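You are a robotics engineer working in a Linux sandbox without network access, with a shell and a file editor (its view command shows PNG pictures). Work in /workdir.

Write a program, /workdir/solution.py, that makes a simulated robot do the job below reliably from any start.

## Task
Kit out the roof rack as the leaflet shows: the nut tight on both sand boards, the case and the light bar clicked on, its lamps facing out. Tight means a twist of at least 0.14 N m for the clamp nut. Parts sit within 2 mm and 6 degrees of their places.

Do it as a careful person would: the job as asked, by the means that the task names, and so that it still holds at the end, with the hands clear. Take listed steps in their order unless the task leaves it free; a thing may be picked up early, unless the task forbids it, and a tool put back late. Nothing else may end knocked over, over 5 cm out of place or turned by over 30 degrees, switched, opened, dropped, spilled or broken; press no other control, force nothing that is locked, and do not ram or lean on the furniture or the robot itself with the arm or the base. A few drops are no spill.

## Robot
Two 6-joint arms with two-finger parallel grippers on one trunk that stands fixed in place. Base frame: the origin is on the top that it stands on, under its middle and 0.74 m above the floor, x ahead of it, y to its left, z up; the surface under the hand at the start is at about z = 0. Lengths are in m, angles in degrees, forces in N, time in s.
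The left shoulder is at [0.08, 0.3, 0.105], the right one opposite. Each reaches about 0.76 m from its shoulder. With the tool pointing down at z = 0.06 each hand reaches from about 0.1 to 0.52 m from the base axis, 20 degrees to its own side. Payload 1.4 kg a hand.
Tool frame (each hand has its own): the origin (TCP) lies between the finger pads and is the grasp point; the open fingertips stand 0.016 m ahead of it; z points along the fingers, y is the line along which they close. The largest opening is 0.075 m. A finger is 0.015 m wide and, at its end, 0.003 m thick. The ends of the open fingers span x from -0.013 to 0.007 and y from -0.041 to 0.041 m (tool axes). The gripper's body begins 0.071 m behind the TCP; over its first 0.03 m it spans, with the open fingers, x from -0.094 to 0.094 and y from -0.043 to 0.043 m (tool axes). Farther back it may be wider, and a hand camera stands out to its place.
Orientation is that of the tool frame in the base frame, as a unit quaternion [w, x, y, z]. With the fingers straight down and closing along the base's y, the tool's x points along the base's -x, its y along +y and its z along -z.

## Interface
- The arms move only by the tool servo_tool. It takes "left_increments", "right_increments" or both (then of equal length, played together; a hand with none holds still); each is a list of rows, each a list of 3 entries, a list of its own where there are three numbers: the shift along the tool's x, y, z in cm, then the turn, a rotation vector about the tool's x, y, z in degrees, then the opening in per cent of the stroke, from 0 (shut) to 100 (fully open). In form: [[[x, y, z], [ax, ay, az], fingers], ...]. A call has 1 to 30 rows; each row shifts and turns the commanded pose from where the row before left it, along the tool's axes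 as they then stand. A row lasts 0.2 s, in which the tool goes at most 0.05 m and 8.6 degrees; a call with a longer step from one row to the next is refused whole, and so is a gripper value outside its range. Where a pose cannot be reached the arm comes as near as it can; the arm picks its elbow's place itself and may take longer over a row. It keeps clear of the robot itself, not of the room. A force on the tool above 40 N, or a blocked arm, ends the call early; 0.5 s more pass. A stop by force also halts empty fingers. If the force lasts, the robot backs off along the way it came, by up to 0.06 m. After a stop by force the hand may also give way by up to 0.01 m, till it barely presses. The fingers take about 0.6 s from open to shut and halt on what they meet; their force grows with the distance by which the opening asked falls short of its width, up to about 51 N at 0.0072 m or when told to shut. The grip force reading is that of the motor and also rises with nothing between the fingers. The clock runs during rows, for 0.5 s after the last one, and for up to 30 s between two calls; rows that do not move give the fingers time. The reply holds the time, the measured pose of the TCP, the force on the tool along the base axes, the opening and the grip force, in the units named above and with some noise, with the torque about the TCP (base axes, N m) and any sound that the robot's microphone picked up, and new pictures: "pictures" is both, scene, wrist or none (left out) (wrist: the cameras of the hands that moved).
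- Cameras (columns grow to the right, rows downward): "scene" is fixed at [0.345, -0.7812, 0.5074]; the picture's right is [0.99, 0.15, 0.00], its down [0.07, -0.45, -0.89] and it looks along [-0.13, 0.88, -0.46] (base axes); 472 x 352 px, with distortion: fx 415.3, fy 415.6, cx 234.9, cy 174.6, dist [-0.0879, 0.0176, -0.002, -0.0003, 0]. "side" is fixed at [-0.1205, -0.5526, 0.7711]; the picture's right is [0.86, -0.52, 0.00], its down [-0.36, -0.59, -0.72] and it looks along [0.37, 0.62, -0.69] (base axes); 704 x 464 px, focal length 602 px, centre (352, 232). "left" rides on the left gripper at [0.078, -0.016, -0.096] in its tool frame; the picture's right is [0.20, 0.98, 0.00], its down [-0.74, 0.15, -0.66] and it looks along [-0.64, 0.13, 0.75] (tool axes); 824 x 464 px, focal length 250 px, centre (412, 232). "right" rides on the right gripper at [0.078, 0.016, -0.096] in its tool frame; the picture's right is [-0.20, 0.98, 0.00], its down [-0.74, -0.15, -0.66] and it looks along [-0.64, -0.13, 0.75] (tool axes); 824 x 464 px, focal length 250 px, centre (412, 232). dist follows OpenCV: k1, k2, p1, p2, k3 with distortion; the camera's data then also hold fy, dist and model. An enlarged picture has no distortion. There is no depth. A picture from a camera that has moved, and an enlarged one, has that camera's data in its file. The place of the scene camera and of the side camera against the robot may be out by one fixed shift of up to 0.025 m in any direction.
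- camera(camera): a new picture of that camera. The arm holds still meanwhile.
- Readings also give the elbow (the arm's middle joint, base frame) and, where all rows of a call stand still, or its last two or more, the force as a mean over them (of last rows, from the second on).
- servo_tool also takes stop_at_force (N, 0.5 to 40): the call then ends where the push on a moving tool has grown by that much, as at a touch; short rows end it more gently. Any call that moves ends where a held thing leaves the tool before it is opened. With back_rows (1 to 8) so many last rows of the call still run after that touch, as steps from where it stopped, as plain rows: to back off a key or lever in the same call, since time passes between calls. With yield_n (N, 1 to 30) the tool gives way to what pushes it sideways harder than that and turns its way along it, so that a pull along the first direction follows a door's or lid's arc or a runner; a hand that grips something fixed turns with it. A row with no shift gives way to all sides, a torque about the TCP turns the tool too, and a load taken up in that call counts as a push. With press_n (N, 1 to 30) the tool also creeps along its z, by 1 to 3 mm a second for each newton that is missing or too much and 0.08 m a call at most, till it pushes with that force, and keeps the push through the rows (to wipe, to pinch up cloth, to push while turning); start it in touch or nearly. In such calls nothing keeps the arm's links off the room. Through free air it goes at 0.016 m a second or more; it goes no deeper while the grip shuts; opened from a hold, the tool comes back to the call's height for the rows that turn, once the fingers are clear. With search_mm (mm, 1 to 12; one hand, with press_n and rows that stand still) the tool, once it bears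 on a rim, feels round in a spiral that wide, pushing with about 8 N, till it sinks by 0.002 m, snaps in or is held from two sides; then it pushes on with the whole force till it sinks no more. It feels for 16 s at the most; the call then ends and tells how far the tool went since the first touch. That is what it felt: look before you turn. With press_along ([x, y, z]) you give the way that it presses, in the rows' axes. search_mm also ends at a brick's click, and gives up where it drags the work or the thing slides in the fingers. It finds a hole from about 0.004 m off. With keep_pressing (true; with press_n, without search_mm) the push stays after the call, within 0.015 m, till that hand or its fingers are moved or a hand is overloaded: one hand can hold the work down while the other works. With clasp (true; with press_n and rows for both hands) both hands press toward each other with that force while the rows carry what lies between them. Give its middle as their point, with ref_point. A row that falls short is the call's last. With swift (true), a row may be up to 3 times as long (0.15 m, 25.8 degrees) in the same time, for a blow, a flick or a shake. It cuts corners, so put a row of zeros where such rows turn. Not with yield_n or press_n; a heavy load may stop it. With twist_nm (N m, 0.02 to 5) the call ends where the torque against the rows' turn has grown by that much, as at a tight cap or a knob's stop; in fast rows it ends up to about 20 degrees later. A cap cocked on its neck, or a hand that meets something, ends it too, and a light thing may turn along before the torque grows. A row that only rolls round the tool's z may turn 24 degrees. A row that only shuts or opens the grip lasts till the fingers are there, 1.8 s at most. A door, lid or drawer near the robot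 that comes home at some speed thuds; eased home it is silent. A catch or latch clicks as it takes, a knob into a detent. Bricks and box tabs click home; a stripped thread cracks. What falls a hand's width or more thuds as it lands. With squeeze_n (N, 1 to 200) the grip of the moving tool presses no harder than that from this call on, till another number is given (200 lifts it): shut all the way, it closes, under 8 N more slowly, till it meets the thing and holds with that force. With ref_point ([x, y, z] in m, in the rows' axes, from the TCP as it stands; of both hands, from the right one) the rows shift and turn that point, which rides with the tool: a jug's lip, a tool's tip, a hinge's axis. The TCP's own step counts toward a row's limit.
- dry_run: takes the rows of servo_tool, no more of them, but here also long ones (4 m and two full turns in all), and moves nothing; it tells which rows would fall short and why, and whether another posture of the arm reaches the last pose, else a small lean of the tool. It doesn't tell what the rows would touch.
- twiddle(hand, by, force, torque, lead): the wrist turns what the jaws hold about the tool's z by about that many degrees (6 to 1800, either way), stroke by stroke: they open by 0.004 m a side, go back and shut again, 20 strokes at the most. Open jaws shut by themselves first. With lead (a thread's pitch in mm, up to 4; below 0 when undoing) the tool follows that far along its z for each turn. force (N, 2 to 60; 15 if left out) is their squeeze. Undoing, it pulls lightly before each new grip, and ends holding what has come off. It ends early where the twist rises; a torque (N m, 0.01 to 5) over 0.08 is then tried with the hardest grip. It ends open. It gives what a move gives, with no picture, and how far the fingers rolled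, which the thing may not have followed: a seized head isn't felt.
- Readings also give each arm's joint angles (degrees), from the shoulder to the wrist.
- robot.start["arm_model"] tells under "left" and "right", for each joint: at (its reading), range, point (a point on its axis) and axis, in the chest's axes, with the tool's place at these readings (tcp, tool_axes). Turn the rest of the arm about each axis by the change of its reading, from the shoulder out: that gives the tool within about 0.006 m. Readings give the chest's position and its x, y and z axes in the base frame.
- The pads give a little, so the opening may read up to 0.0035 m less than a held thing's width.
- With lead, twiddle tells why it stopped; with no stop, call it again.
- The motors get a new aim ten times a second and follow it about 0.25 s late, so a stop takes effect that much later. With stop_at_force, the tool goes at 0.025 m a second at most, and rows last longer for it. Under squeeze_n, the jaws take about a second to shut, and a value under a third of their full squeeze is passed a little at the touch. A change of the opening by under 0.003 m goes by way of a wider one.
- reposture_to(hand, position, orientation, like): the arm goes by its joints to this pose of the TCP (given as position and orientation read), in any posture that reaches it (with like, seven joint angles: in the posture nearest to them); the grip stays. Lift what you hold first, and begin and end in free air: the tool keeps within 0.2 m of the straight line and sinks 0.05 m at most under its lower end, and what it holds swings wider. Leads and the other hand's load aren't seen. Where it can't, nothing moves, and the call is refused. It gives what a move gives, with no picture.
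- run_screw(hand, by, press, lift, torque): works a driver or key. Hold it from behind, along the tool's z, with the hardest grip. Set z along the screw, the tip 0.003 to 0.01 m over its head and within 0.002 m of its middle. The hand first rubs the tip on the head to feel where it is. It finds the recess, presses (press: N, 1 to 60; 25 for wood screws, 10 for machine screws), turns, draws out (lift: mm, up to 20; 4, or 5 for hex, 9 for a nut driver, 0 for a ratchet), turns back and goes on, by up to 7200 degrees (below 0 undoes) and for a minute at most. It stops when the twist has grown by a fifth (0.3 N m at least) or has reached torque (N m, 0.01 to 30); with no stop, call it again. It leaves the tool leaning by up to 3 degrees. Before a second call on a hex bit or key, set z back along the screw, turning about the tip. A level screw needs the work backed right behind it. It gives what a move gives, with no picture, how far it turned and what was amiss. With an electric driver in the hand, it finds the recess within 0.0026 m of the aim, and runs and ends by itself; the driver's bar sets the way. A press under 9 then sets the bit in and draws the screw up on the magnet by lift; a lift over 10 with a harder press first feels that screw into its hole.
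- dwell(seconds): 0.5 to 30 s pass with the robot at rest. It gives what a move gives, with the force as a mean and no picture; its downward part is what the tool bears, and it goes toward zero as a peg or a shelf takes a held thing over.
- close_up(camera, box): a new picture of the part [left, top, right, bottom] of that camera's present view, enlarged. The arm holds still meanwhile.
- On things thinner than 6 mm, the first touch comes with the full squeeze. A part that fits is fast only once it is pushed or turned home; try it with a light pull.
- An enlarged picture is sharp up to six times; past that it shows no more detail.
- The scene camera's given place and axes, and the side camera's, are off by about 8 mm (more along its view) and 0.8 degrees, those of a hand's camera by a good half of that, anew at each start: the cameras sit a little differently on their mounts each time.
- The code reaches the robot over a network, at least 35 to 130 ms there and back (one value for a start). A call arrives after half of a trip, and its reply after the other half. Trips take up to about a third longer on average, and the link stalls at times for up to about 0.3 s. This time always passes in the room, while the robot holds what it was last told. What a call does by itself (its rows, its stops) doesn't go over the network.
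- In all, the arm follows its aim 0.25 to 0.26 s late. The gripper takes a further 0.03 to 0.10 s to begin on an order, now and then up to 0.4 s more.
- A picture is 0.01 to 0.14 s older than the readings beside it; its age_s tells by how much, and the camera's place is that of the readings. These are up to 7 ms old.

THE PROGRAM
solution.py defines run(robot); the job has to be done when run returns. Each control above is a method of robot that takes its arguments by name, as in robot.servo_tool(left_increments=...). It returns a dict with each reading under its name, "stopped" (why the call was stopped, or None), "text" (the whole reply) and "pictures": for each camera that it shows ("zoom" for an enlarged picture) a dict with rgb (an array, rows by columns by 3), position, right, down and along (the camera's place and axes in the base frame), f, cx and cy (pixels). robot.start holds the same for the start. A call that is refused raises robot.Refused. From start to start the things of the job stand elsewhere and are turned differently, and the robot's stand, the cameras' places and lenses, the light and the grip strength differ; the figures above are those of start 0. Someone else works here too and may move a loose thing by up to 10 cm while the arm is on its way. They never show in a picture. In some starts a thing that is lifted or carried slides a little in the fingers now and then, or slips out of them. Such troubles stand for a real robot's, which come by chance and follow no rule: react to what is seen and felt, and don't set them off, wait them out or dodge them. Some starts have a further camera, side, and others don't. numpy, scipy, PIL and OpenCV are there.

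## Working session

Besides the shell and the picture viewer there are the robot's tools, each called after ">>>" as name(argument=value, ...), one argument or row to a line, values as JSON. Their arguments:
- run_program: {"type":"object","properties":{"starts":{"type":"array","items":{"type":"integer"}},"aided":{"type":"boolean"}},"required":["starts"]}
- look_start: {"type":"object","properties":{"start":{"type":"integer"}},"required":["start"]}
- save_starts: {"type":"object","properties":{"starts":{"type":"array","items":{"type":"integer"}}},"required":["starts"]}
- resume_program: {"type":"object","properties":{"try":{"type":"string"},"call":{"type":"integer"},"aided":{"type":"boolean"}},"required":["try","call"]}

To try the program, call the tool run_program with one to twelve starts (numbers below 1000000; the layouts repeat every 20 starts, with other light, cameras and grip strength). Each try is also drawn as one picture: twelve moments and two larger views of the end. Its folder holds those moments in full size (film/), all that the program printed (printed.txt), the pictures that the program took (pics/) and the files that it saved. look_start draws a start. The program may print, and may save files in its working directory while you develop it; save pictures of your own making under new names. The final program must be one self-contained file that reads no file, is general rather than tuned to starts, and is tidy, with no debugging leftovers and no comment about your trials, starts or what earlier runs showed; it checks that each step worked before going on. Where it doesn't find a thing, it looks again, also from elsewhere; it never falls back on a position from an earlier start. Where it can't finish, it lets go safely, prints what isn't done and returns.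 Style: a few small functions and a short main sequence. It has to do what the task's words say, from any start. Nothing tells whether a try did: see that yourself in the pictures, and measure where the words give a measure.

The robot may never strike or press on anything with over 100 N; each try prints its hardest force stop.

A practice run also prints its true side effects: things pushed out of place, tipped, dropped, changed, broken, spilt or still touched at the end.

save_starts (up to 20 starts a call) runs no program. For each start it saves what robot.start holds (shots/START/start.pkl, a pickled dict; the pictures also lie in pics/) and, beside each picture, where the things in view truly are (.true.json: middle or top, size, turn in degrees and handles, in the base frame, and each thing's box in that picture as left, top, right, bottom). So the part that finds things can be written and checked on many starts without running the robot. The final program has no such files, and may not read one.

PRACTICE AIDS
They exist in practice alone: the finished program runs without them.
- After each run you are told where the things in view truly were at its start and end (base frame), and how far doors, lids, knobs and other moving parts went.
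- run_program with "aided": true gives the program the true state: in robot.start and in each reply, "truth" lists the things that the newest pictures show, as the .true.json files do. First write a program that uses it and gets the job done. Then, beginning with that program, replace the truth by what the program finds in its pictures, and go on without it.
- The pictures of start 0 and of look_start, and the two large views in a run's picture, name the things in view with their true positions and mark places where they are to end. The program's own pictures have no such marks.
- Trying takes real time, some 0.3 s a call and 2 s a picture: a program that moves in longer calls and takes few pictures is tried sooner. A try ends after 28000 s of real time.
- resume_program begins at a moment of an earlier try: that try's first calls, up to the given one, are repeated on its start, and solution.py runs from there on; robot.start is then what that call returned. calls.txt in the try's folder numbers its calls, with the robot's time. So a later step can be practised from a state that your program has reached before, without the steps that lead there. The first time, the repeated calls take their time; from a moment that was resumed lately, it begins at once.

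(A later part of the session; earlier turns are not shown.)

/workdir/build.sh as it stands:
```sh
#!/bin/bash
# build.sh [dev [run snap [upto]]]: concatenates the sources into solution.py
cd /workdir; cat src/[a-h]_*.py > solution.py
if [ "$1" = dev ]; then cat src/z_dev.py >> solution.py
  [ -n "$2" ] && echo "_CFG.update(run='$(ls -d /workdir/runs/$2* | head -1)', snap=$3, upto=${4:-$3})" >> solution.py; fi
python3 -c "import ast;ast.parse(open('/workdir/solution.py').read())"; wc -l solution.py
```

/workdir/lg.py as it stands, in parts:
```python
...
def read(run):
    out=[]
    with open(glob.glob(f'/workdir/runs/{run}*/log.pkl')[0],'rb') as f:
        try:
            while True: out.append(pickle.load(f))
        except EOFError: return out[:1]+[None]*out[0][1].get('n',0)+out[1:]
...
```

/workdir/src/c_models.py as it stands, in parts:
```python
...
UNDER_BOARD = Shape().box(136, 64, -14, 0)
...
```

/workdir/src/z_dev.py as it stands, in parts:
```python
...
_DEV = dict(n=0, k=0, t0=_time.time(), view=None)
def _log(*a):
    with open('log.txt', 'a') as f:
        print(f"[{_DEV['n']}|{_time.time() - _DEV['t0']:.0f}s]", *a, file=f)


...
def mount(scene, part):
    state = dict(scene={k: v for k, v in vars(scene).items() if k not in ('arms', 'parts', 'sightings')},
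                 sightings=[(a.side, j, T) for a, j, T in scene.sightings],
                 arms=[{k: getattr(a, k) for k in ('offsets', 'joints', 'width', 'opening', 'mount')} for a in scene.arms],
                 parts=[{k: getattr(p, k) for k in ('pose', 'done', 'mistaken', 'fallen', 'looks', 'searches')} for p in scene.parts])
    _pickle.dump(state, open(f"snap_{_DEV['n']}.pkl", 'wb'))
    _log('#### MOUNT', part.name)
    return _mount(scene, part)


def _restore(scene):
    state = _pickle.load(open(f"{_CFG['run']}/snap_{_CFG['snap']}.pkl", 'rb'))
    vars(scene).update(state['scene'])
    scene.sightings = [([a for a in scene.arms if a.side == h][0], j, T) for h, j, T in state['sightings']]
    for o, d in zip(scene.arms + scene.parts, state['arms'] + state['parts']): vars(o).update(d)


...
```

>>> run_program(
  starts=[81,82,83,84,85,86,87,88,89,96,98,99],
)

```text
start 81: the program ran to its end; ended at 125 s after 82 calls; force stops 0; side effects: none; picture: runs/027_start81/film.png
truly, at the start (base frame, m): sand board middle [0.359, 0.194, 0.017], turned 24.0 degrees; sand board middle [0.383, 0.141, 0.017], turned 24.0 degrees; model jerry can middle [0.123, -0.074, 0.024], turned -71.0 degrees; model jerry can middle [0.176, -0.122, 0.024], turned -145.0 degrees; model extinguisher middle [0.321, -0.295, 0.022], turned -17.0 degrees; model cool box middle [0.168, -0.294, 0.016], turned 161.0 degrees; clamp nut middle [0.212, 0.04, 0.006], turned -69.0 degrees; model cargo case middle [0.458, -0.079, 0.015], turned 71.0 degrees; light bar middle [0.582, 0.203, 0.011], turned -52.0 degrees; spur gear middle [0.351, 0.322, 0.02], turned -90.0 degrees; input gear middle [0.351, 0.398, 0.032], turned -90.0 degrees; gear block middle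 [0.313, 0.36, 0.006], turned -90.0 degrees; output gear middle [0.275, 0.322, 0.027], turned -90.0 degrees; board rest middle [0.371, 0.167, 0.007], turned 24.0 degrees; thumb nut middle [0.423, 0.43, 0.006], turned -90.0 degrees; idler gear middle [0.275, 0.398, 0.027], turned -90.0 degrees
truly, at the end (base frame, m): sand board middle [0.359, 0.194, 0.017], turned 24.0 degrees; sand board middle [0.383, 0.141, 0.017], turned 24.0 degrees; model jerry can middle [0.123, -0.074, 0.024], turned -71.0 degrees; model jerry can middle [0.176, -0.122, 0.024], turned -145.0 degrees; model extinguisher middle [0.321, -0.295, 0.022], turned -17.0 degrees; model cool box middle [0.168, -0.294, 0.016], turned 161.0 degrees; clamp nut middle [0.212, 0.04, 0.006], turned -69.0 degrees; model cargo case middle [0.458, -0.079, 0.015], turned 71.0 degrees; light bar middle [0.582, 0.203, 0.011], turned -52.0 degrees; board rest middle [0.371, 0.167, 0.007], turned 24.0 degrees; roof rack leaflet middle [0.619, -0.088, 0.133], turned -92.0 degrees; orange t-shirt middle [0.2, -0.853, 0.026]; output gear middle [0.275, 0.322, 0.027], turned -90.0 degrees; spur gear middle [0.351, 0.322, 0.02], turned -90.0 degrees; gear block middle [0.313, 0.36, 0.006], turned -90.0 degrees
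cent call last):
  File "solution.py", line 1519, in run
    try: _run(_Robot(robot, replay))
         ~~~~^^^^^^^^^^^^^^^^^^^^^^^
  File "solution.py", line 1363, in run
    attempt(mount, scene, part)
    ~~~~~~~^^^^^^^^^^^^^^^^^^^^
  File "solution.py", line 1350, in attempt
    step(scene, *arguments)
    ~~~~^^^^^^^^^^^^^^^^^^^
  File "solution.py", line 1501, in mount
    _pickle.dump(state, open(f"snap_{_DEV['n']}.pkl", 'wb'))
    ~~~~~~~~~~~~^^^^^^^^^^^^^^^^^^^^^^^^^^^^^^^^^^^^^^^^^^^^
_pickle.PicklingError: Can't pickle <class '<run_path>.Shape'>: import of module '<run_path>' failed

start 82: the program ran to its end; ended at 125 s after 83 calls; force stops 0; side effects: none; picture: runs/027_start82/film.png
truly, at the start (base frame, m): sand board middle [0.26, 0.261, 0.017], turned -5.0 degrees; sand board middle [0.256, 0.204, 0.017], turned -5.0 degrees; model jerry can middle [0.095, -0.123, 0.024], turned -157.0 degrees; model jerry can middle [-0.069, -0.139, 0.024], turned -109.0 degrees; model extinguisher middle [0.375, 0.007, 0.022], turned -66.0 degrees; model cool box middle [0.176, -0.214, 0.016], turned 94.0 degrees; clamp nut middle [0.117, 0.151, 0.006], turned 61.0 degrees; model cargo case middle [0.271, -0.287, 0.015], turned 95.0 degrees; light bar middle [0.372, 0.189, 0.011], turned -19.0 degrees; board rest middle [0.258, 0.232, 0.007], turned -5.0 degrees; spur gear middle [0.251, 0.422, 0.02], turned -90.0 degrees; input gear middle [0.251, 0.498, 0.032], turned -90.0 degrees; thumb nut middle [0.323, 0.53, 0.006], turned -90.0 degrees; gear block middle [0.213, 0.46, 0.006], turned -90.0 degrees; output gear middle [0.175, 0.422, 0.027], turned -90.0 degrees; roof rack leaflet middle [0.52, -0.002, 0.133], turned -88.0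 degrees
truly, at the end (base frame, m): sand board middle [0.26, 0.261, 0.017], turned -5.0 degrees; sand board middle [0.256, 0.204, 0.017], turned -5.0 degrees; model jerry can middle [0.095, -0.123, 0.024], turned -157.0 degrees; model jerry can middle [-0.069, -0.139, 0.024], turned -109.0 degrees; model extinguisher middle [0.375, 0.007, 0.022], turned -66.0 degrees; model cool box middle [0.176, -0.214, 0.016], turned 94.0 degrees; clamp nut middle [0.117, 0.151, 0.006], turned 61.0 degrees; model cargo case middle [0.271, -0.287, 0.015], turned 95.0 degrees; light bar middle [0.372, 0.189, 0.011], turned -19.0 degrees; board rest middle [0.258, 0.232, 0.007], turned -5.0 degrees; roof rack leaflet middle [0.52, -0.002, 0.133], turned -88.0 degrees; orange t-shirt middle [0.1, -0.753, 0.026]; output gear middle [0.175, 0.422, 0.027], turned -90.0 degrees; spur gear middle [0.251, 0.422, 0.02], turned -90.0 degrees; gear block middle [0.213, 0.46, 0.006], turned -90.0 degrees
cent call last):
  File "solution.py", line 1519, in run
    try: _run(_Robot(robot, replay))
         ~~~~^^^^^^^^^^^^^^^^^^^^^^^
  File "solution.py", line 1363, in run
    attempt(mount, scene, part)
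    ~~~~~~~^^^^^^^^^^^^^^^^^^^^
  File "solution.py", line 1350, in attempt
    step(scene, *arguments)
    ~~~~^^^^^^^^^^^^^^^^^^^
  File "solution.py", line 1501, in mount
    _pickle.dump(state, open(f"snap_{_DEV['n']}.pkl", 'wb'))
    ~~~~~~~~~~~~^^^^^^^^^^^^^^^^^^^^^^^^^^^^^^^^^^^^^^^^^^^^
_pickle.PicklingError: Can't pickle <class '<run_path>.Shape'>: import of module '<run_path>' failed

start 83: the program ran to its end; ended at 125 s after 86 calls; force stops 0; side effects: none; picture: runs/027_start83/film.png
truly, at the start (base frame, m): sand board middle [0.258, 0.304, 0.017], turned 10.0 degrees; sand board middle [0.268, 0.247, 0.017], turned 10.0 degrees; model jerry can middle [0.252, -0.266, 0.024], turned -126.0 degrees; model jerry can middle [0.142, -0.138, 0.024], turned -113.0 degrees; model extinguisher middle [0.469, -0.271, 0.022], turned 74.0 degrees; model cool box middle [0.146, -0.241, 0.016], turned -107.0 degrees; clamp nut middle [0.207, 0.103, 0.006], turned -26.0 degrees; model cargo case middle [0.369, -0.217, 0.015], turned -170.0 degrees; light bar middle [0.436, 0.184, 0.011], turned -153.0 degrees; spur gear middle [0.351, 0.422, 0.02], turned -90.0 degrees; board rest middle [0.263, 0.276, 0.007], turned 10.0 degrees; output gear middle [0.275, 0.422, 0.027], turned -90.0 degrees; gear block middle [0.313, 0.46, 0.006], turned -90.0 degrees; input gear middle [0.351, 0.498, 0.032], turned -90.0 degrees; idler gear middle [0.275, 0.498, 0.027], turned -90.0 degrees; thumb nut middle [0.423, 0.53, 0.006], turned -90.0 degrees
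truly, at the end (base frame, m): sand board middle [0.258, 0.304, 0.017], turned 10.0 degrees; sand board middle [0.268, 0.247, 0.017], turned 10.0 degrees; model jerry can middle [0.252, -0.266, 0.024], turned -126.0 degrees; model jerry can middle [0.142, -0.138, 0.024], turned -113.0 degrees; model extinguisher middle [0.469, -0.271, 0.022], turned 74.0 degrees; model cool box middle [0.146, -0.241, 0.016], turned -107.0 degrees; clamp nut middle [0.207, 0.103, 0.006], turned -26.0 degrees; model cargo case middle [0.369, -0.217, 0.015], turned -170.0 degrees; light bar middle [0.436, 0.184, 0.011], turned -153.0 degrees; board rest middle [0.263, 0.276, 0.007], turned 10.0 degrees; orange t-shirt middle [0.2, -0.753, 0.026]; roof rack leaflet middle [0.611, -0.057, 0.133], turned -88.0 degrees; output gear middle [0.275, 0.422, 0.027], turned -90.0 degrees; spur gear middle [0.351, 0.422, 0.02], turned -90.0 degrees; gear block middle [0.313, 0.46, 0.006], turned -90.0 degrees
cent call last):
  File "solution.py", line 1519, in run
    try: _run(_Robot(robot, replay))
         ~~~~^^^^^^^^^^^^^^^^^^^^^^^
  File "solution.py", line 1363, in run
    attempt(mount, scene, part)
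    ~~~~~~~^^^^^^^^^^^^^^^^^^^^
  File "solution.py", line 1350, in attempt
    step(scene, *arguments)
    ~~~~^^^^^^^^^^^^^^^^^^^
  File "solution.py", line 1501, in mount
    _pickle.dump(state, open(f"snap_{_DEV['n']}.pkl", 'wb'))
    ~~~~~~~~~~~~^^^^^^^^^^^^^^^^^^^^^^^^^^^^^^^^^^^^^^^^^^^^
_pickle.PicklingError: Can't pickle <class '<run_path>.Shape'>: import of module '<run_path>' failed

start 84: the program ran to its end; ended at 132 s after 84 calls; force stops 0; side effects: none; picture: runs/027_start84/film.png
truly, at the start (base frame, m): sand board middle [0.292, 0.288, 0.017], turned -19.0 degrees; sand board middle [0.273, 0.234, 0.017], turned -19.0 degrees; model jerry can middle [0.283, -0.189, 0.024], turned 136.0 degrees; model jerry can middle [0.239, -0.319, 0.024], turned -129.0 degrees; model extinguisher middle [0.468, -0.135, 0.022], turned 80.0 degrees; model cool box middle [0.148, -0.273, 0.016], turned -68.0 degrees; clamp nut middle [0.132, 0.167, 0.006], turned -43.0 degrees; model cargo case middle [0.407, -0.242, 0.015], turned 76.0 degrees; light bar middle [0.448, 0.176, 0.011], turned -161.0 degrees; board rest middle [0.282, 0.261, 0.007], turned -19.0 degrees; spur gear middle [0.351, 0.422, 0.02], turned -90.0 degrees; output gear middle [0.275, 0.422, 0.027], turned -90.0 degrees; gear block middle [0.313, 0.46, 0.006], turned -90.0 degrees; input gear middle [0.351, 0.498, 0.032], turned -90.0 degrees; idler gear middle [0.275, 0.498, 0.027], turned -90.0 degrees; thumb nut middle [0.423, 0.53, 0.006], turned -90.0 degrees
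truly, at the end (base frame, m): sand board middle [0.292, 0.288, 0.017], turned -19.0 degrees; sand board middle [0.273, 0.234, 0.017], turned -19.0 degrees; model jerry can middle [0.283, -0.189, 0.024], turned 136.0 degrees; model jerry can middle [0.239, -0.319, 0.024], turned -129.0 degrees; model extinguisher middle [0.468, -0.135, 0.022], turned 80.0 degrees; model cool box middle [0.148, -0.273, 0.016], turned -68.0 degrees; clamp nut middle [0.132, 0.167, 0.006], turned -43.0 degrees; model cargo case middle [0.407, -0.242, 0.015], turned 76.0 degrees; light bar middle [0.448, 0.176, 0.011], turned -161.0 degrees; board rest middle [0.282, 0.261, 0.007], turned -19.0 degrees; orange t-shirt middle [0.2, -0.753, 0.026]; roof rack leaflet middle [0.621, 0.025, 0.133], turned -93.0 degrees; output gear middle [0.275, 0.422, 0.027], turned -90.0 degrees; spur gear middle [0.351, 0.422, 0.02], turned -90.0 degrees; gear block middle [0.313, 0.46, 0.006], turned -90.0 degrees
cent call last):
  File "solution.py", line 1519, in run
    try: _run(_Robot(robot, replay))
         ~~~~^^^^^^^^^^^^^^^^^^^^^^^
  File "solution.py", line 1363, in run
    attempt(mount, scene, part)
    ~~~~~~~^^^^^^^^^^^^^^^^^^^^
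  File "solution.py", line 1350, in attempt
    step(scene, *arguments)
    ~~~~^^^^^^^^^^^^^^^^^^^
  File "solution.py", line 1501, in mount
    _pickle.dump(state, open(f"snap_{_DEV['n']}.pkl", 'wb'))
    ~~~~~~~~~~~~^^^^^^^^^^^^^^^^^^^^^^^^^^^^^^^^^^^^^^^^^^^^
_pickle.PicklingError: Can't pickle <class '<run_path>.Shape'>: import of module '<run_path>' failed

start 85: the program ran to its end; ended at 130 s after 85 calls; force stops 0; side effects: none; picture: runs/027_start85/film.png
truly, at the start (base frame, m): sand board middle [0.172, -0.045, 0.017], turned -24.0 degrees; sand board middle [0.149, -0.098, 0.017], turned -24.0 degrees; model jerry can middle [0.216, -0.54, 0.024], turned -79.0 degrees; model jerry can middle [0.436, -0.468, 0.024], turned 13.0 degrees; model extinguisher middle [0.483, -0.269, 0.022], turned -101.0 degrees; model cool box middle [0.127, -0.455, 0.016], turned 50.0 degrees; clamp nut middle [0.381, -0.078, 0.006], turned -12.0 degrees; model cargo case middle [0.314, -0.499, 0.015], turned 6.0 degrees; light bar middle [0.427, 0.023, 0.011], turned -137.0 degrees; top plate middle [0.405, 0.36, 0.005], turned -87.0 degrees; thumb nut middle [0.423, 0.23, 0.006], turned -90.0 degrees; input gear middle [0.351, 0.198, 0.032], turned -90.0 degrees; idler gear middle [0.275, 0.198, 0.027], turned -90.0 degrees; gear block middle [0.313, 0.16, 0.006], turned -90.0 degrees; gearbox leaflet middle [0.594, 0.36, 0.133], turned -90.0 degrees; spur gear middle [0.351, 0.122, 0.02], turned -90.0 degrees
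truly, at the end (base frame, m): sand board middle [0.172, -0.045, 0.017], turned -24.0 degrees; sand board middle [0.149, -0.098, 0.017], turned -24.0 degrees; model jerry can middle [0.216, -0.54, 0.024], turned -79.0 degrees; model jerry can middle [0.436, -0.468, 0.024], turned 13.0 degrees; model extinguisher middle [0.483, -0.269, 0.022], turned -101.0 degrees; model cool box middle [0.127, -0.455, 0.016], turned 50.0 degrees; clamp nut middle [0.381, -0.078, 0.006], turned -12.0 degrees; model cargo case middle [0.314, -0.499, 0.015], turned 6.0 degrees; light bar middle [0.427, 0.023, 0.011], turned -137.0 degrees; board rest middle [0.16, -0.072, 0.007], turned -24.0 degrees; output gear middle [0.275, 0.122, 0.027], turned -90.0 degrees; roof rack leaflet middle [0.618, -0.282, 0.133], turned -91.0 degrees; spur gear middle [0.351, 0.122, 0.02], turned -90.0 degrees; gear block middle [0.313, 0.16, 0.006], turned -90.0 degrees
cent call last):
  File "solution.py", line 1519, in run
    try: _run(_Robot(robot, replay))
         ~~~~^^^^^^^^^^^^^^^^^^^^^^^
  File "solution.py", line 1363, in run
    attempt(mount, scene, part)
    ~~~~~~~^^^^^^^^^^^^^^^^^^^^
  File "solution.py", line 1350, in attempt
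    step(scene, *arguments)
    ~~~~^^^^^^^^^^^^^^^^^^^
  File "solution.py", line 1501, in mount
    _pickle.dump(state, open(f"snap_{_DEV['n']}.pkl", 'wb'))
    ~~~~~~~~~~~~^^^^^^^^^^^^^^^^^^^^^^^^^^^^^^^^^^^^^^^^^^^^
_pickle.PicklingError: Can't pickle <class '<run_path>.Shape'>: import of module '<run_path>' failed

start 86: the program ran to its end; ended at 126 s after 84 calls; force stops 0; side effects: none; picture: runs/027_start86/film.png
truly, at the start (base frame, m): sand board middle [0.322, 0.272, 0.017], turned -10.0 degrees; sand board middle [0.312, 0.214, 0.017], turned -10.0 degrees; model jerry can middle [0.077, -0.114, 0.024], turned 79.0 degrees; model jerry can middle [0.423, -0.189, 0.024], turned -39.0 degrees; model extinguisher middle [0.234, -0.19, 0.022], turned -40.0 degrees; model cool box middle [0.435, -0.294, 0.016], turned 28.0 degrees; clamp nut middle [0.435, 0.216, 0.006], turned 88.0 degrees; model cargo case middle [0.341, -0.237, 0.015], turned -89.0 degrees; light bar middle [0.561, 0.266, 0.011], turned 93.0 degrees; board rest middle [0.317, 0.243, 0.007], turned -10.0 degrees; spur gear middle [0.351, 0.422, 0.02], turned -90.0 degrees; output gear middle [0.275, 0.422, 0.027], turned -90.0 degrees; gear block middle [0.313, 0.46, 0.006], turned -90.0 degrees; input gear middle [0.351, 0.498, 0.032], turned -90.0 degrees; idler gear middle [0.275, 0.498, 0.027], turned -90.0 degrees; thumb nut middle [0.423, 0.53, 0.006], turned -90.0 degrees
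truly, at the end (base frame, m): sand board middle [0.322, 0.272, 0.017], turned -10.0 degrees; sand board middle [0.312, 0.214, 0.017], turned -10.0 degrees; model jerry can middle [0.077, -0.114, 0.024], turned 79.0 degrees; model jerry can middle [0.423, -0.189, 0.024], turned -39.0 degrees; model extinguisher middle [0.234, -0.19, 0.022], turned -40.0 degrees; model cool box middle [0.435, -0.294, 0.016], turned 28.0 degrees; clamp nut middle [0.435, 0.216, 0.006], turned 88.0 degrees; model cargo case middle [0.341, -0.237, 0.015], turned -89.0 degrees; light bar middle [0.561, 0.266, 0.011], turned 93.0 degrees; board rest middle [0.317, 0.243, 0.007], turned -10.0 degrees; orange t-shirt middle [0.2, -0.753, 0.026]; roof rack leaflet middle [0.591, -0.029, 0.133], turned -84.0 degrees; output gear middle [0.275, 0.422, 0.027], turned -90.0 degrees; spur gear middle [0.351, 0.422, 0.02], turned -90.0 degrees; gear block middle [0.313, 0.46, 0.006], turned -90.0 degrees
cent call last):
  File "solution.py", line 1519, in run
    try: _run(_Robot(robot, replay))
         ~~~~^^^^^^^^^^^^^^^^^^^^^^^
  File "solution.py", line 1363, in run
    attempt(mount, scene, part)
    ~~~~~~~^^^^^^^^^^^^^^^^^^^^
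  File "solution.py", line 1350, in attempt
    step(scene, *arguments)
    ~~~~^^^^^^^^^^^^^^^^^^^
  File "solution.py", line 1501, in mount
    _pickle.dump(state, open(f"snap_{_DEV['n']}.pkl", 'wb'))
    ~~~~~~~~~~~~^^^^^^^^^^^^^^^^^^^^^^^^^^^^^^^^^^^^^^^^^^^^
_pickle.PicklingError: Can't pickle <class '<run_path>.Shape'>: import of module '<run_path>' failed

start 87: the program ran to its end; ended at 135 s after 84 calls; force stops 0; side effects: none; picture: runs/027_start87/film.png
truly, at the start (base frame, m): sand board middle [0.202, 0.172, 0.017], turned -12.0 degrees; sand board middle [0.19, 0.115, 0.017], turned -12.0 degrees; model jerry can middle [0.141, -0.077, 0.024], turned 109.0 degrees; model jerry can middle [0.395, -0.291, 0.024], turned 94.0 degrees; model extinguisher middle [0.149, -0.18, 0.022], turned -163.0 degrees; model cool box middle [0.317, -0.318, 0.016], turned -2.0 degrees; clamp nut middle [0.159, 0.043, 0.006], turned -121.0 degrees; model cargo case middle [0.354, -0.415, 0.015], turned 89.0 degrees; light bar middle [0.478, 0.266, 0.011], turned 145.0 degrees; spur gear middle [0.351, 0.322, 0.02], turned -90.0 degrees; input gear middle [0.351, 0.398, 0.032], turned -90.0 degrees; gear block middle [0.313, 0.36, 0.006], turned -90.0 degrees; output gear middle [0.275, 0.322, 0.027], turned -90.0 degrees; thumb nut middle [0.423, 0.43, 0.006], turned -90.0 degrees; idler gear middle [0.275, 0.398, 0.027], turned -90.0 degrees; board rest middle [0.196, 0.143, 0.007], turned -12.0 degrees
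truly, at the end (base frame, m): sand board middle [0.202, 0.172, 0.017], turned -12.0 degrees; sand board middle [0.19, 0.115, 0.017], turned -12.0 degrees; model jerry can middle [0.141, -0.077, 0.024], turned 109.0 degrees; model jerry can middle [0.395, -0.291, 0.024], turned 94.0 degrees; model extinguisher middle [0.149, -0.18, 0.022], turned -163.0 degrees; model cool box middle [0.317, -0.318, 0.016], turned -2.0 degrees; clamp nut middle [0.159, 0.043, 0.006], turned -121.0 degrees; model cargo case middle [0.354, -0.415, 0.015], turned 89.0 degrees; light bar middle [0.478, 0.266, 0.011], turned 145.0 degrees; roof rack leaflet middle [0.561, -0.061, 0.133], turned -79.0 degrees; board rest middle [0.196, 0.143, 0.007], turned -12.0 degrees; orange t-shirt middle [0.2, -0.853, 0.026]; output gear middle [0.275, 0.322, 0.027], turned -90.0 degrees; spur gear middle [0.351, 0.322, 0.02], turned -90.0 degrees; gear block middle [0.313, 0.36, 0.006], turned -90.0 degrees
cent call last):
  File "solution.py", line 1519, in run
    try: _run(_Robot(robot, replay))
         ~~~~^^^^^^^^^^^^^^^^^^^^^^^
  File "solution.py", line 1363, in run
    attempt(mount, scene, part)
    ~~~~~~~^^^^^^^^^^^^^^^^^^^^
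  File "solution.py", line 1350, in attempt
    step(scene, *arguments)
    ~~~~^^^^^^^^^^^^^^^^^^^
  File "solution.py", line 1501, in mount
    _pickle.dump(state, open(f"snap_{_DEV['n']}.pkl", 'wb'))
    ~~~~~~~~~~~~^^^^^^^^^^^^^^^^^^^^^^^^^^^^^^^^^^^^^^^^^^^^
_pickle.PicklingError: Can't pickle <class '<run_path>.Shape'>: import of module '<run_path>' failed

start 88: the program ran to its end; ended at 122 s after 83 calls; force stops 0; side effects: none; picture: runs/027_start88/film.png
truly, at the start (base frame, m): sand board middle [0.39, 0.214, 0.017], turned 3.0 degrees; sand board middle [0.394, 0.156, 0.017], turned 3.0 degrees; model jerry can middle [0.402, -0.414, 0.024], turned 78.0 degrees; model jerry can middle [0.145, -0.27, 0.024], turned -85.0 degrees; model extinguisher middle [0.24, -0.293, 0.022], turned -22.0 degrees; model cool box middle [0.372, -0.325, 0.016], turned -179.0 degrees; clamp nut middle [0.13, -0.044, 0.006], turned 12.0 degrees; model cargo case middle [0.13, -0.198, 0.015], turned -4.0 degrees; light bar middle [0.453, -0.018, 0.011], turned -7.0 degrees; spur gear middle [0.351, 0.322, 0.02], turned -90.0 degrees; input gear middle [0.351, 0.398, 0.032], turned -90.0 degrees; gear block middle [0.313, 0.36, 0.006], turned -90.0 degrees; board rest middle [0.392, 0.185, 0.007], turned 3.0 degrees; output gear middle [0.275, 0.322, 0.027], turned -90.0 degrees; thumb nut middle [0.423, 0.43, 0.006], turned -90.0 degrees; idler gear middle [0.275, 0.398, 0.027], turned -90.0 degrees
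truly, at the end (base frame, m): sand board middle [0.39, 0.214, 0.017], turned 3.0 degrees; sand board middle [0.394, 0.156, 0.017], turned 3.0 degrees; model jerry can middle [0.402, -0.414, 0.024], turned 78.0 degrees; model jerry can middle [0.145, -0.27, 0.024], turned -85.0 degrees; model extinguisher middle [0.24, -0.293, 0.022], turned -22.0 degrees; model cool box middle [0.372, -0.325, 0.016], turned -179.0 degrees; clamp nut middle [0.13, -0.044, 0.006], turned 12.0 degrees; model cargo case middle [0.13, -0.198, 0.015], turned -4.0 degrees; light bar middle [0.453, -0.018, 0.011], turned -7.0 degrees; roof rack leaflet middle [0.595, -0.044, 0.133], turned -86.0 degrees; board rest middle [0.392, 0.185, 0.007], turned 3.0 degrees; orange t-shirt middle [0.2, -0.853, 0.026]; output gear middle [0.275, 0.322, 0.027], turned -90.0 degrees; spur gear middle [0.351, 0.322, 0.02], turned -90.0 degrees; gear block middle [0.313, 0.36, 0.006], turned -90.0 degrees
cent call last):
  File "solution.py", line 1519, in run
    try: _run(_Robot(robot, replay))
         ~~~~^^^^^^^^^^^^^^^^^^^^^^^
  File "solution.py", line 1363, in run
    attempt(mount, scene, part)
    ~~~~~~~^^^^^^^^^^^^^^^^^^^^
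  File "solution.py", line 1350, in attempt
    step(scene, *arguments)
    ~~~~^^^^^^^^^^^^^^^^^^^
  File "solution.py", line 1501, in mount
    _pickle.dump(state, open(f"snap_{_DEV['n']}.pkl", 'wb'))
    ~~~~~~~~~~~~^^^^^^^^^^^^^^^^^^^^^^^^^^^^^^^^^^^^^^^^^^^^
_pickle.PicklingError: Can't pickle <class '<run_path>.Shape'>: import of module '<run_path>' failed

start 89: the program ran to its end; ended at 123 s after 83 calls; force stops 0; side effects: none; picture: runs/027_start89/film.png
truly, at the start (base frame, m): sand board middle [0.269, 0.284, 0.017], turned 21.0 degrees; sand board middle [0.29, 0.23, 0.017], turned 21.0 degrees; model jerry can middle [0.404, -0.291, 0.024], turned -13.0 degrees; model jerry can middle [0.141, -0.043, 0.024], turned -12.0 degrees; model extinguisher middle [0.253, -0.185, 0.022], turned -127.0 degrees; model cool box middle [0.264, -0.295, 0.016], turned -100.0 degrees; clamp nut middle [0.414, 0.2, 0.006], turned 20.0 degrees; model cargo case middle [0.395, -0.224, 0.015], turned 10.0 degrees; light bar middle [0.517, 0.335, 0.011], turned -63.0 degrees; board rest middle [0.28, 0.257, 0.007], turned 21.0 degrees; spur gear middle [0.351, 0.422, 0.02], turned -90.0 degrees; output gear middle [0.275, 0.422, 0.027], turned -90.0 degrees; gear block middle [0.313, 0.46, 0.006], turned -90.0 degrees; input gear middle [0.351, 0.498, 0.032], turned -90.0 degrees; idler gear middle [0.275, 0.498, 0.027], turned -90.0 degrees; thumb nut middle [0.423, 0.53, 0.006], turned -90.0 degrees
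truly, at the end (base frame, m): sand board middle [0.269, 0.284, 0.017], turned 21.0 degrees; sand board middle [0.29, 0.23, 0.017], turned 21.0 degrees; model jerry can middle [0.404, -0.291, 0.024], turned -13.0 degrees; model jerry can middle [0.141, -0.043, 0.024], turned -12.0 degrees; model extinguisher middle [0.253, -0.185, 0.022], turned -127.0 degrees; model cool box middle [0.264, -0.295, 0.016], turned -100.0 degrees; clamp nut middle [0.414, 0.2, 0.006], turned 20.0 degrees; model cargo case middle [0.395, -0.224, 0.015], turned 10.0 degrees; light bar middle [0.517, 0.335, 0.011], turned -63.0 degrees; board rest middle [0.28, 0.257, 0.007], turned 21.0 degrees; orange t-shirt middle [0.2, -0.753, 0.026]; roof rack leaflet middle [0.626, -0.034, 0.133], turned -91.0 degrees; output gear middle [0.275, 0.422, 0.027], turned -90.0 degrees; spur gear middle [0.351, 0.422, 0.02], turned -90.0 degrees; gear block middle [0.313, 0.46, 0.006], turned -90.0 degrees
cent call last):
  File "solution.py", line 1519, in run
    try: _run(_Robot(robot, replay))
         ~~~~^^^^^^^^^^^^^^^^^^^^^^^
  File "solution.py", line 1363, in run
    attempt(mount, scene, part)
    ~~~~~~~^^^^^^^^^^^^^^^^^^^^
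  File "solution.py", line 1350, in attempt
    step(scene, *arguments)
    ~~~~^^^^^^^^^^^^^^^^^^^
  File "solution.py", line 1501, in mount
    _pickle.dump(state, open(f"snap_{_DEV['n']}.pkl", 'wb'))
    ~~~~~~~~~~~~^^^^^^^^^^^^^^^^^^^^^^^^^^^^^^^^^^^^^^^^^^^^
_pickle.PicklingError: Can't pickle <class '<run_path>.Shape'>: import of module '<run_path>' failed

start 96: the program ran to its end; ended at 127 s after 87 calls; force stops 0; side effects: none; picture: runs/027_start96/film.png
truly, at the start (base frame, m): sand board middle [0.206, 0.156, 0.017], turned -6.0 degrees; sand board middle [0.2, 0.098, 0.017], turned -6.0 degrees; model jerry can middle [0.435, -0.325, 0.024], turned -5.0 degrees; model jerry can middle [0.328, -0.483, 0.024], turned 30.0 degrees; model extinguisher middle [0.303, -0.35, 0.022], turned 32.0 degrees; model cool box middle [0.168, -0.327, 0.016], turned 11.0 degrees; clamp nut middle [0.424, 0.053, 0.006], turned 53.0 degrees; model cargo case middle [0.168, -0.225, 0.015], turned -100.0 degrees; light bar middle [0.374, 0.1, 0.011], turned -93.0 degrees; spur gear middle [0.351, 0.272, 0.02], turned -90.0 degrees; input gear middle [0.351, 0.348, 0.032], turned -90.0 degrees; gear block middle [0.313, 0.31, 0.006], turned -90.0 degrees; thumb nut middle [0.423, 0.38, 0.006], turned -90.0 degrees; output gear middle [0.275, 0.272, 0.027], turned -90.0 degrees; idler gear middle [0.275, 0.348, 0.027], turned -90.0 degrees; top plate middle [0.405, 0.51, 0.005], turned -87.0 degrees
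truly, at the end (base frame, m): sand board middle [0.206, 0.156, 0.017], turned -6.0 degrees; sand board middle [0.2, 0.098, 0.017], turned -6.0 degrees; model jerry can middle [0.435, -0.325, 0.024], turned -5.0 degrees; model jerry can middle [0.328, -0.483, 0.024], turned 30.0 degrees; model extinguisher middle [0.303, -0.35, 0.022], turned 32.0 degrees; model cool box middle [0.168, -0.327, 0.016], turned 11.0 degrees; clamp nut middle [0.424, 0.053, 0.006], turned 53.0 degrees; model cargo case middle [0.168, -0.225, 0.015], turned -100.0 degrees; light bar middle [0.374, 0.1, 0.011], turned -93.0 degrees; board rest middle [0.203, 0.127, 0.007], turned -6.0 degrees; roof rack leaflet middle [0.623, -0.111, 0.133], turned -91.0 degrees; output gear middle [0.275, 0.272, 0.027], turned -90.0 degrees; spur gear middle [0.351, 0.272, 0.02], turned -90.0 degrees; gear block middle [0.313, 0.31, 0.006], turned -90.0 degrees; orange t-shirt middle [0.2, -0.903, 0.026]; idler gear middle [0.275, 0.348, 0.027], turned -90.0 degrees
cent call last):
  File "solution.py", line 1519, in run
    try: _run(_Robot(robot, replay))
         ~~~~^^^^^^^^^^^^^^^^^^^^^^^
  File "solution.py", line 1363, in run
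    attempt(mount, scene, part)
    ~~~~~~~^^^^^^^^^^^^^^^^^^^^
  File "solution.py", line 1350, in attempt
    step(scene, *arguments)
    ~~~~^^^^^^^^^^^^^^^^^^^
  File "solution.py", line 1501, in mount
    _pickle.dump(state, open(f"snap_{_DEV['n']}.pkl", 'wb'))
    ~~~~~~~~~~~~^^^^^^^^^^^^^^^^^^^^^^^^^^^^^^^^^^^^^^^^^^^^
_pickle.PicklingError: Can't pickle <class '<run_path>.Shape'>: import of module '<run_path>' failed

start 98: the program ran to its end; ended at 126 s after 83 calls; force stops 0; side effects: none; picture: runs/027_start98/film.png
truly, at the start (base frame, m): sand board middle [0.24, 0.377, 0.017], turned -12.0 degrees; sand board middle [0.228, 0.32, 0.017], turned -12.0 degrees; model jerry can middle [0.132, 0.206, 0.024], turned -40.0 degrees; model jerry can middle [0.425, -0.045, 0.024], turned -81.0 degrees; model extinguisher middle [0.099, -0.179, 0.022], turned 115.0 degrees; model cool box middle [0.095, -0.017, 0.016], turned -50.0 degrees; clamp nut middle [0.358, 0.35, 0.006], turned -113.0 degrees; model cargo case middle [0.41, -0.149, 0.015], turned -45.0 degrees; light bar middle [0.513, 0.376, 0.011], turned 37.0 degrees; board rest middle [0.234, 0.348, 0.007], turned -12.0 degrees; spur gear middle [0.301, 0.472, 0.02], turned -90.0 degrees; output gear middle [0.225, 0.472, 0.027], turned -90.0 degrees; gear block middle [0.263, 0.51, 0.006], turned -90.0 degrees; roof rack leaflet middle [0.568, 0.07, 0.133], turned -89.0 degrees; input gear middle [0.301, 0.548, 0.032], turned -90.0 degrees; thumb nut middle [0.373, 0.58, 0.006], turned -90.0 degrees
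truly, at the end (base frame, m): sand board middle [0.24, 0.377, 0.017], turned -12.0 degrees; sand board middle [0.228, 0.32, 0.017], turned -12.0 degrees; model jerry can middle [0.132, 0.206, 0.024], turned -40.0 degrees; model jerry can middle [0.425, -0.045, 0.024], turned -81.0 degrees; model extinguisher middle [0.099, -0.179, 0.022], turned 115.0 degrees; model cool box middle [0.095, -0.017, 0.016], turned -50.0 degrees; clamp nut middle [0.358, 0.35, 0.006], turned -113.0 degrees; model cargo case middle [0.41, -0.149, 0.015], turned -45.0 degrees; light bar middle [0.513, 0.376, 0.011], turned 37.0 degrees; orange t-shirt middle [0.15, -0.703, 0.026]; board rest middle [0.234, 0.348, 0.007], turned -12.0 degrees; roof rack leaflet middle [0.568, 0.07, 0.133], turned -89.0 degrees; output gear middle [0.225, 0.472, 0.027], turned -90.0 degrees; spur gear middle [0.301, 0.472, 0.02], turned -90.0 degrees; gear block middle [0.263, 0.51, 0.006], turned -90.0 degrees
cent call last):
  File "solution.py", line 1519, in run
    try: _run(_Robot(robot, replay))
         ~~~~^^^^^^^^^^^^^^^^^^^^^^^
  File "solution.py", line 1363, in run
    attempt(mount, scene, part)
    ~~~~~~~^^^^^^^^^^^^^^^^^^^^
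  File "solution.py", line 1350, in attempt
    step(scene, *arguments)
    ~~~~^^^^^^^^^^^^^^^^^^^
  File "solution.py", line 1501, in mount
    _pickle.dump(state, open(f"snap_{_DEV['n']}.pkl", 'wb'))
    ~~~~~~~~~~~~^^^^^^^^^^^^^^^^^^^^^^^^^^^^^^^^^^^^^^^^^^^^
_pickle.PicklingError: Can't pickle <class '<run_path>.Shape'>: import of module '<run_path>' failed

start 99: the program ran to its end; ended at 122 s after 83 calls; force stops 0; side effects: none; picture: runs/027_start99/film.png
truly, at the start (base frame, m): sand board middle [0.395, 0.101, 0.017], turned -10.0 degrees; sand board middle [0.385, 0.044, 0.017], turned -10.0 degrees; model jerry can middle [0.23, -0.468, 0.024], turned 161.0 degrees; model jerry can middle [0.199, -0.088, 0.024], turned 44.0 degrees; model extinguisher middle [0.433, -0.2, 0.022], turned -32.0 degrees; model cool box middle [0.112, -0.48, 0.016], turned 169.0 degrees; clamp nut middle [0.486, -0.243, 0.006], turned 148.0 degrees; model cargo case middle [0.374, -0.394, 0.015], turned 175.0 degrees; light bar middle [0.496, -0.009, 0.011], turned 179.0 degrees; input gear middle [0.351, 0.298, 0.032], turned -90.0 degrees; thumb nut middle [0.423, 0.33, 0.006], turned -90.0 degrees; spur gear middle [0.351, 0.222, 0.02], turned -90.0 degrees; gear block middle [0.313, 0.26, 0.006], turned -90.0 degrees; idler gear middle [0.275, 0.298, 0.027], turned -90.0 degrees; output gear middle [0.275, 0.222, 0.027], turned -90.0 degrees; top plate middle [0.405, 0.46, 0.005], turned -87.0 degrees
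truly, at the end (base frame, m): sand board middle [0.395, 0.101, 0.017], turned -10.0 degrees; sand board middle [0.385, 0.044, 0.017], turned -10.0 degrees; model jerry can middle [0.23, -0.468, 0.024], turned 161.0 degrees; model jerry can middle [0.199, -0.088, 0.024], turned 44.0 degrees; model extinguisher middle [0.433, -0.2, 0.022], turned -32.0 degrees; model cool box middle [0.112, -0.48, 0.016], turned 169.0 degrees; clamp nut middle [0.486, -0.243, 0.006], turned 148.0 degrees; model cargo case middle [0.374, -0.394, 0.015], turned 175.0 degrees; light bar middle [0.496, -0.009, 0.011], turned 179.0 degrees; board rest middle [0.39, 0.073, 0.007], turned -10.0 degrees; roof rack leaflet middle [0.624, -0.195, 0.133], turned -92.0 degrees; output gear middle [0.275, 0.222, 0.027], turned -90.0 degrees; spur gear middle [0.351, 0.222, 0.02], turned -90.0 degrees; gear block middle [0.313, 0.26, 0.006], turned -90.0 degrees
cent call last):
  File "solution.py", line 1519, in run
    try: _run(_Robot(robot, replay))
         ~~~~^^^^^^^^^^^^^^^^^^^^^^^
  File "solution.py", line 1363, in run
    attempt(mount, scene, part)
    ~~~~~~~^^^^^^^^^^^^^^^^^^^^
  File "solution.py", line 1350, in attempt
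    step(scene, *arguments)
    ~~~~^^^^^^^^^^^^^^^^^^^
  File "solution.py", line 1501, in mount
    _pickle.dump(state, open(f"snap_{_DEV['n']}.pkl", 'wb'))
    ~~~~~~~~~~~~^^^^^^^^^^^^^^^^^^^^^^^^^^^^^^^^^^^^^^^^^^^^
_pickle.PicklingError: Can't pickle <class '<run_path>.Shape'>: import of module '<run_path>' failed
```

```bash
cd /workdir; python3 - <<'E'
import re
p='src/z_dev.py'; s=open(p).read()
s=s.replace("if k not in ('arms', 'parts', 'sightings')},\n","if k not in ('arms', 'parts', 'sightings', 'board_rest')}, board_rest=[T for _, T in scene.board_rest],\n")
s=s.replace("    vars(scene).update(state['scene'])\n","    vars(scene).update(state['scene']); scene.board_rest = [(UNDER_BOARD, T) for T in state['board_rest']]\n")
s=s.replace("""    _pickle.dump(state, open(f"snap_{_DEV['n']}.pkl", 'wb'))\n""","""    try: _pickle.dump(state, open(f"snap_{_DEV['n']}.pkl", 'wb'))\n    except Exception as e: _log('snap failed', e)\n""")
open(p,'w').write(s)
E
./build.sh dev; cat replay.py; grep -A10 SURVEY runs/027_start81/log.txt | cut -c1-250
```

```text
1524 solution.py
"""replay.py run snap upto [python to run with the globals at the end]: replays a logged try offline in /tmp/replay"""
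import sys,os,glob,shutil
out=os.environ.get('OUT','/tmp/replay');shutil.rmtree(out,ignore_errors=True);os.makedirs(out);os.chdir(out);g={}
for f in sorted(glob.glob('/workdir/src/*.py')): exec(compile(open(f).read(),os.path.basename(f),'exec'),g)
g['_CFG'].update(run=glob.glob(f'/workdir/runs/{sys.argv[1]}*')[0],snap=int(sys.argv[2]),upto=int(sys.argv[3]))
init=g['Scene'].__init__
def keep(s,a): init(s,a);g['scene']=s
g['Scene'].__init__=keep
g['run'](None)
if len(sys.argv)>4: exec(open(sys.argv[4]).read(),g)
[82|566s] SURVEY rack [287.  -69.8   0.    0.    0.   -2. ] sightings [9, 7] [array([-1.2,  0.1,  0.4,  2.3,  0.5, -0.1]), array([ 1.3, -0. ,  0. , -1.5, -0.5, -2.2])] [array([525.1, -98.1,  -3.9]), array([514.6, 549.3,  -1.8])] 
     first sand board [364.  190.4   4.    0.1  -0.6  22.8] 
     second sand board [383.9 135.9  11.9   0.1   0.3  23.4] 
     clamp nut [214.9  33.5  -0.3  -0.1   0.    0.3] 
     light bar [583.9 190.8   0.5   0.5  -0.1  36. ] 
     cargo case [ 456.9  -92.3    0.1   -0.2    0.2 -110.6] 
     cool box [ 158.4 -297.3   -0.4    0.    -0.   159. ] 
     green jerry can [ 174.3 -124.2   -1.2   -0.3   -0.    32.4] 
     red jerry can [119.9 -76.2  -0.3  -0.3   0.4 107.1] 
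     extinguisher [ 311.5 -303.4   -1.    -0.2    0.1  137.2]
[82|566s] Traceback (most recent call last):
```

```bash
cd /workdir; cat src/[a-h]_*.py > /tmp/clean.py; python3 -m pyflakes /tmp/clean.py 2>&1 | head; timeout 500 python3 replay.py 027_start81 0 82; tail -5 /tmp/replay/log.txt | cut -c1-200; ls /tmp/replay
```

```text
python3.13: No module named pyflakes
     green jerry can [ 174.3 -124.2   -1.2   -0.3   -0.    32.4] 
     red jerry can [119.9 -76.2  -0.3  -0.3   0.4 107.1] 
     extinguisher [ 311.5 -303.4   -1.    -0.2    0.1  137.2]
[82|68s] #### MOUNT first sand board
[83|68s] END None
log.pkl
log.txt
snap_82.pkl
```

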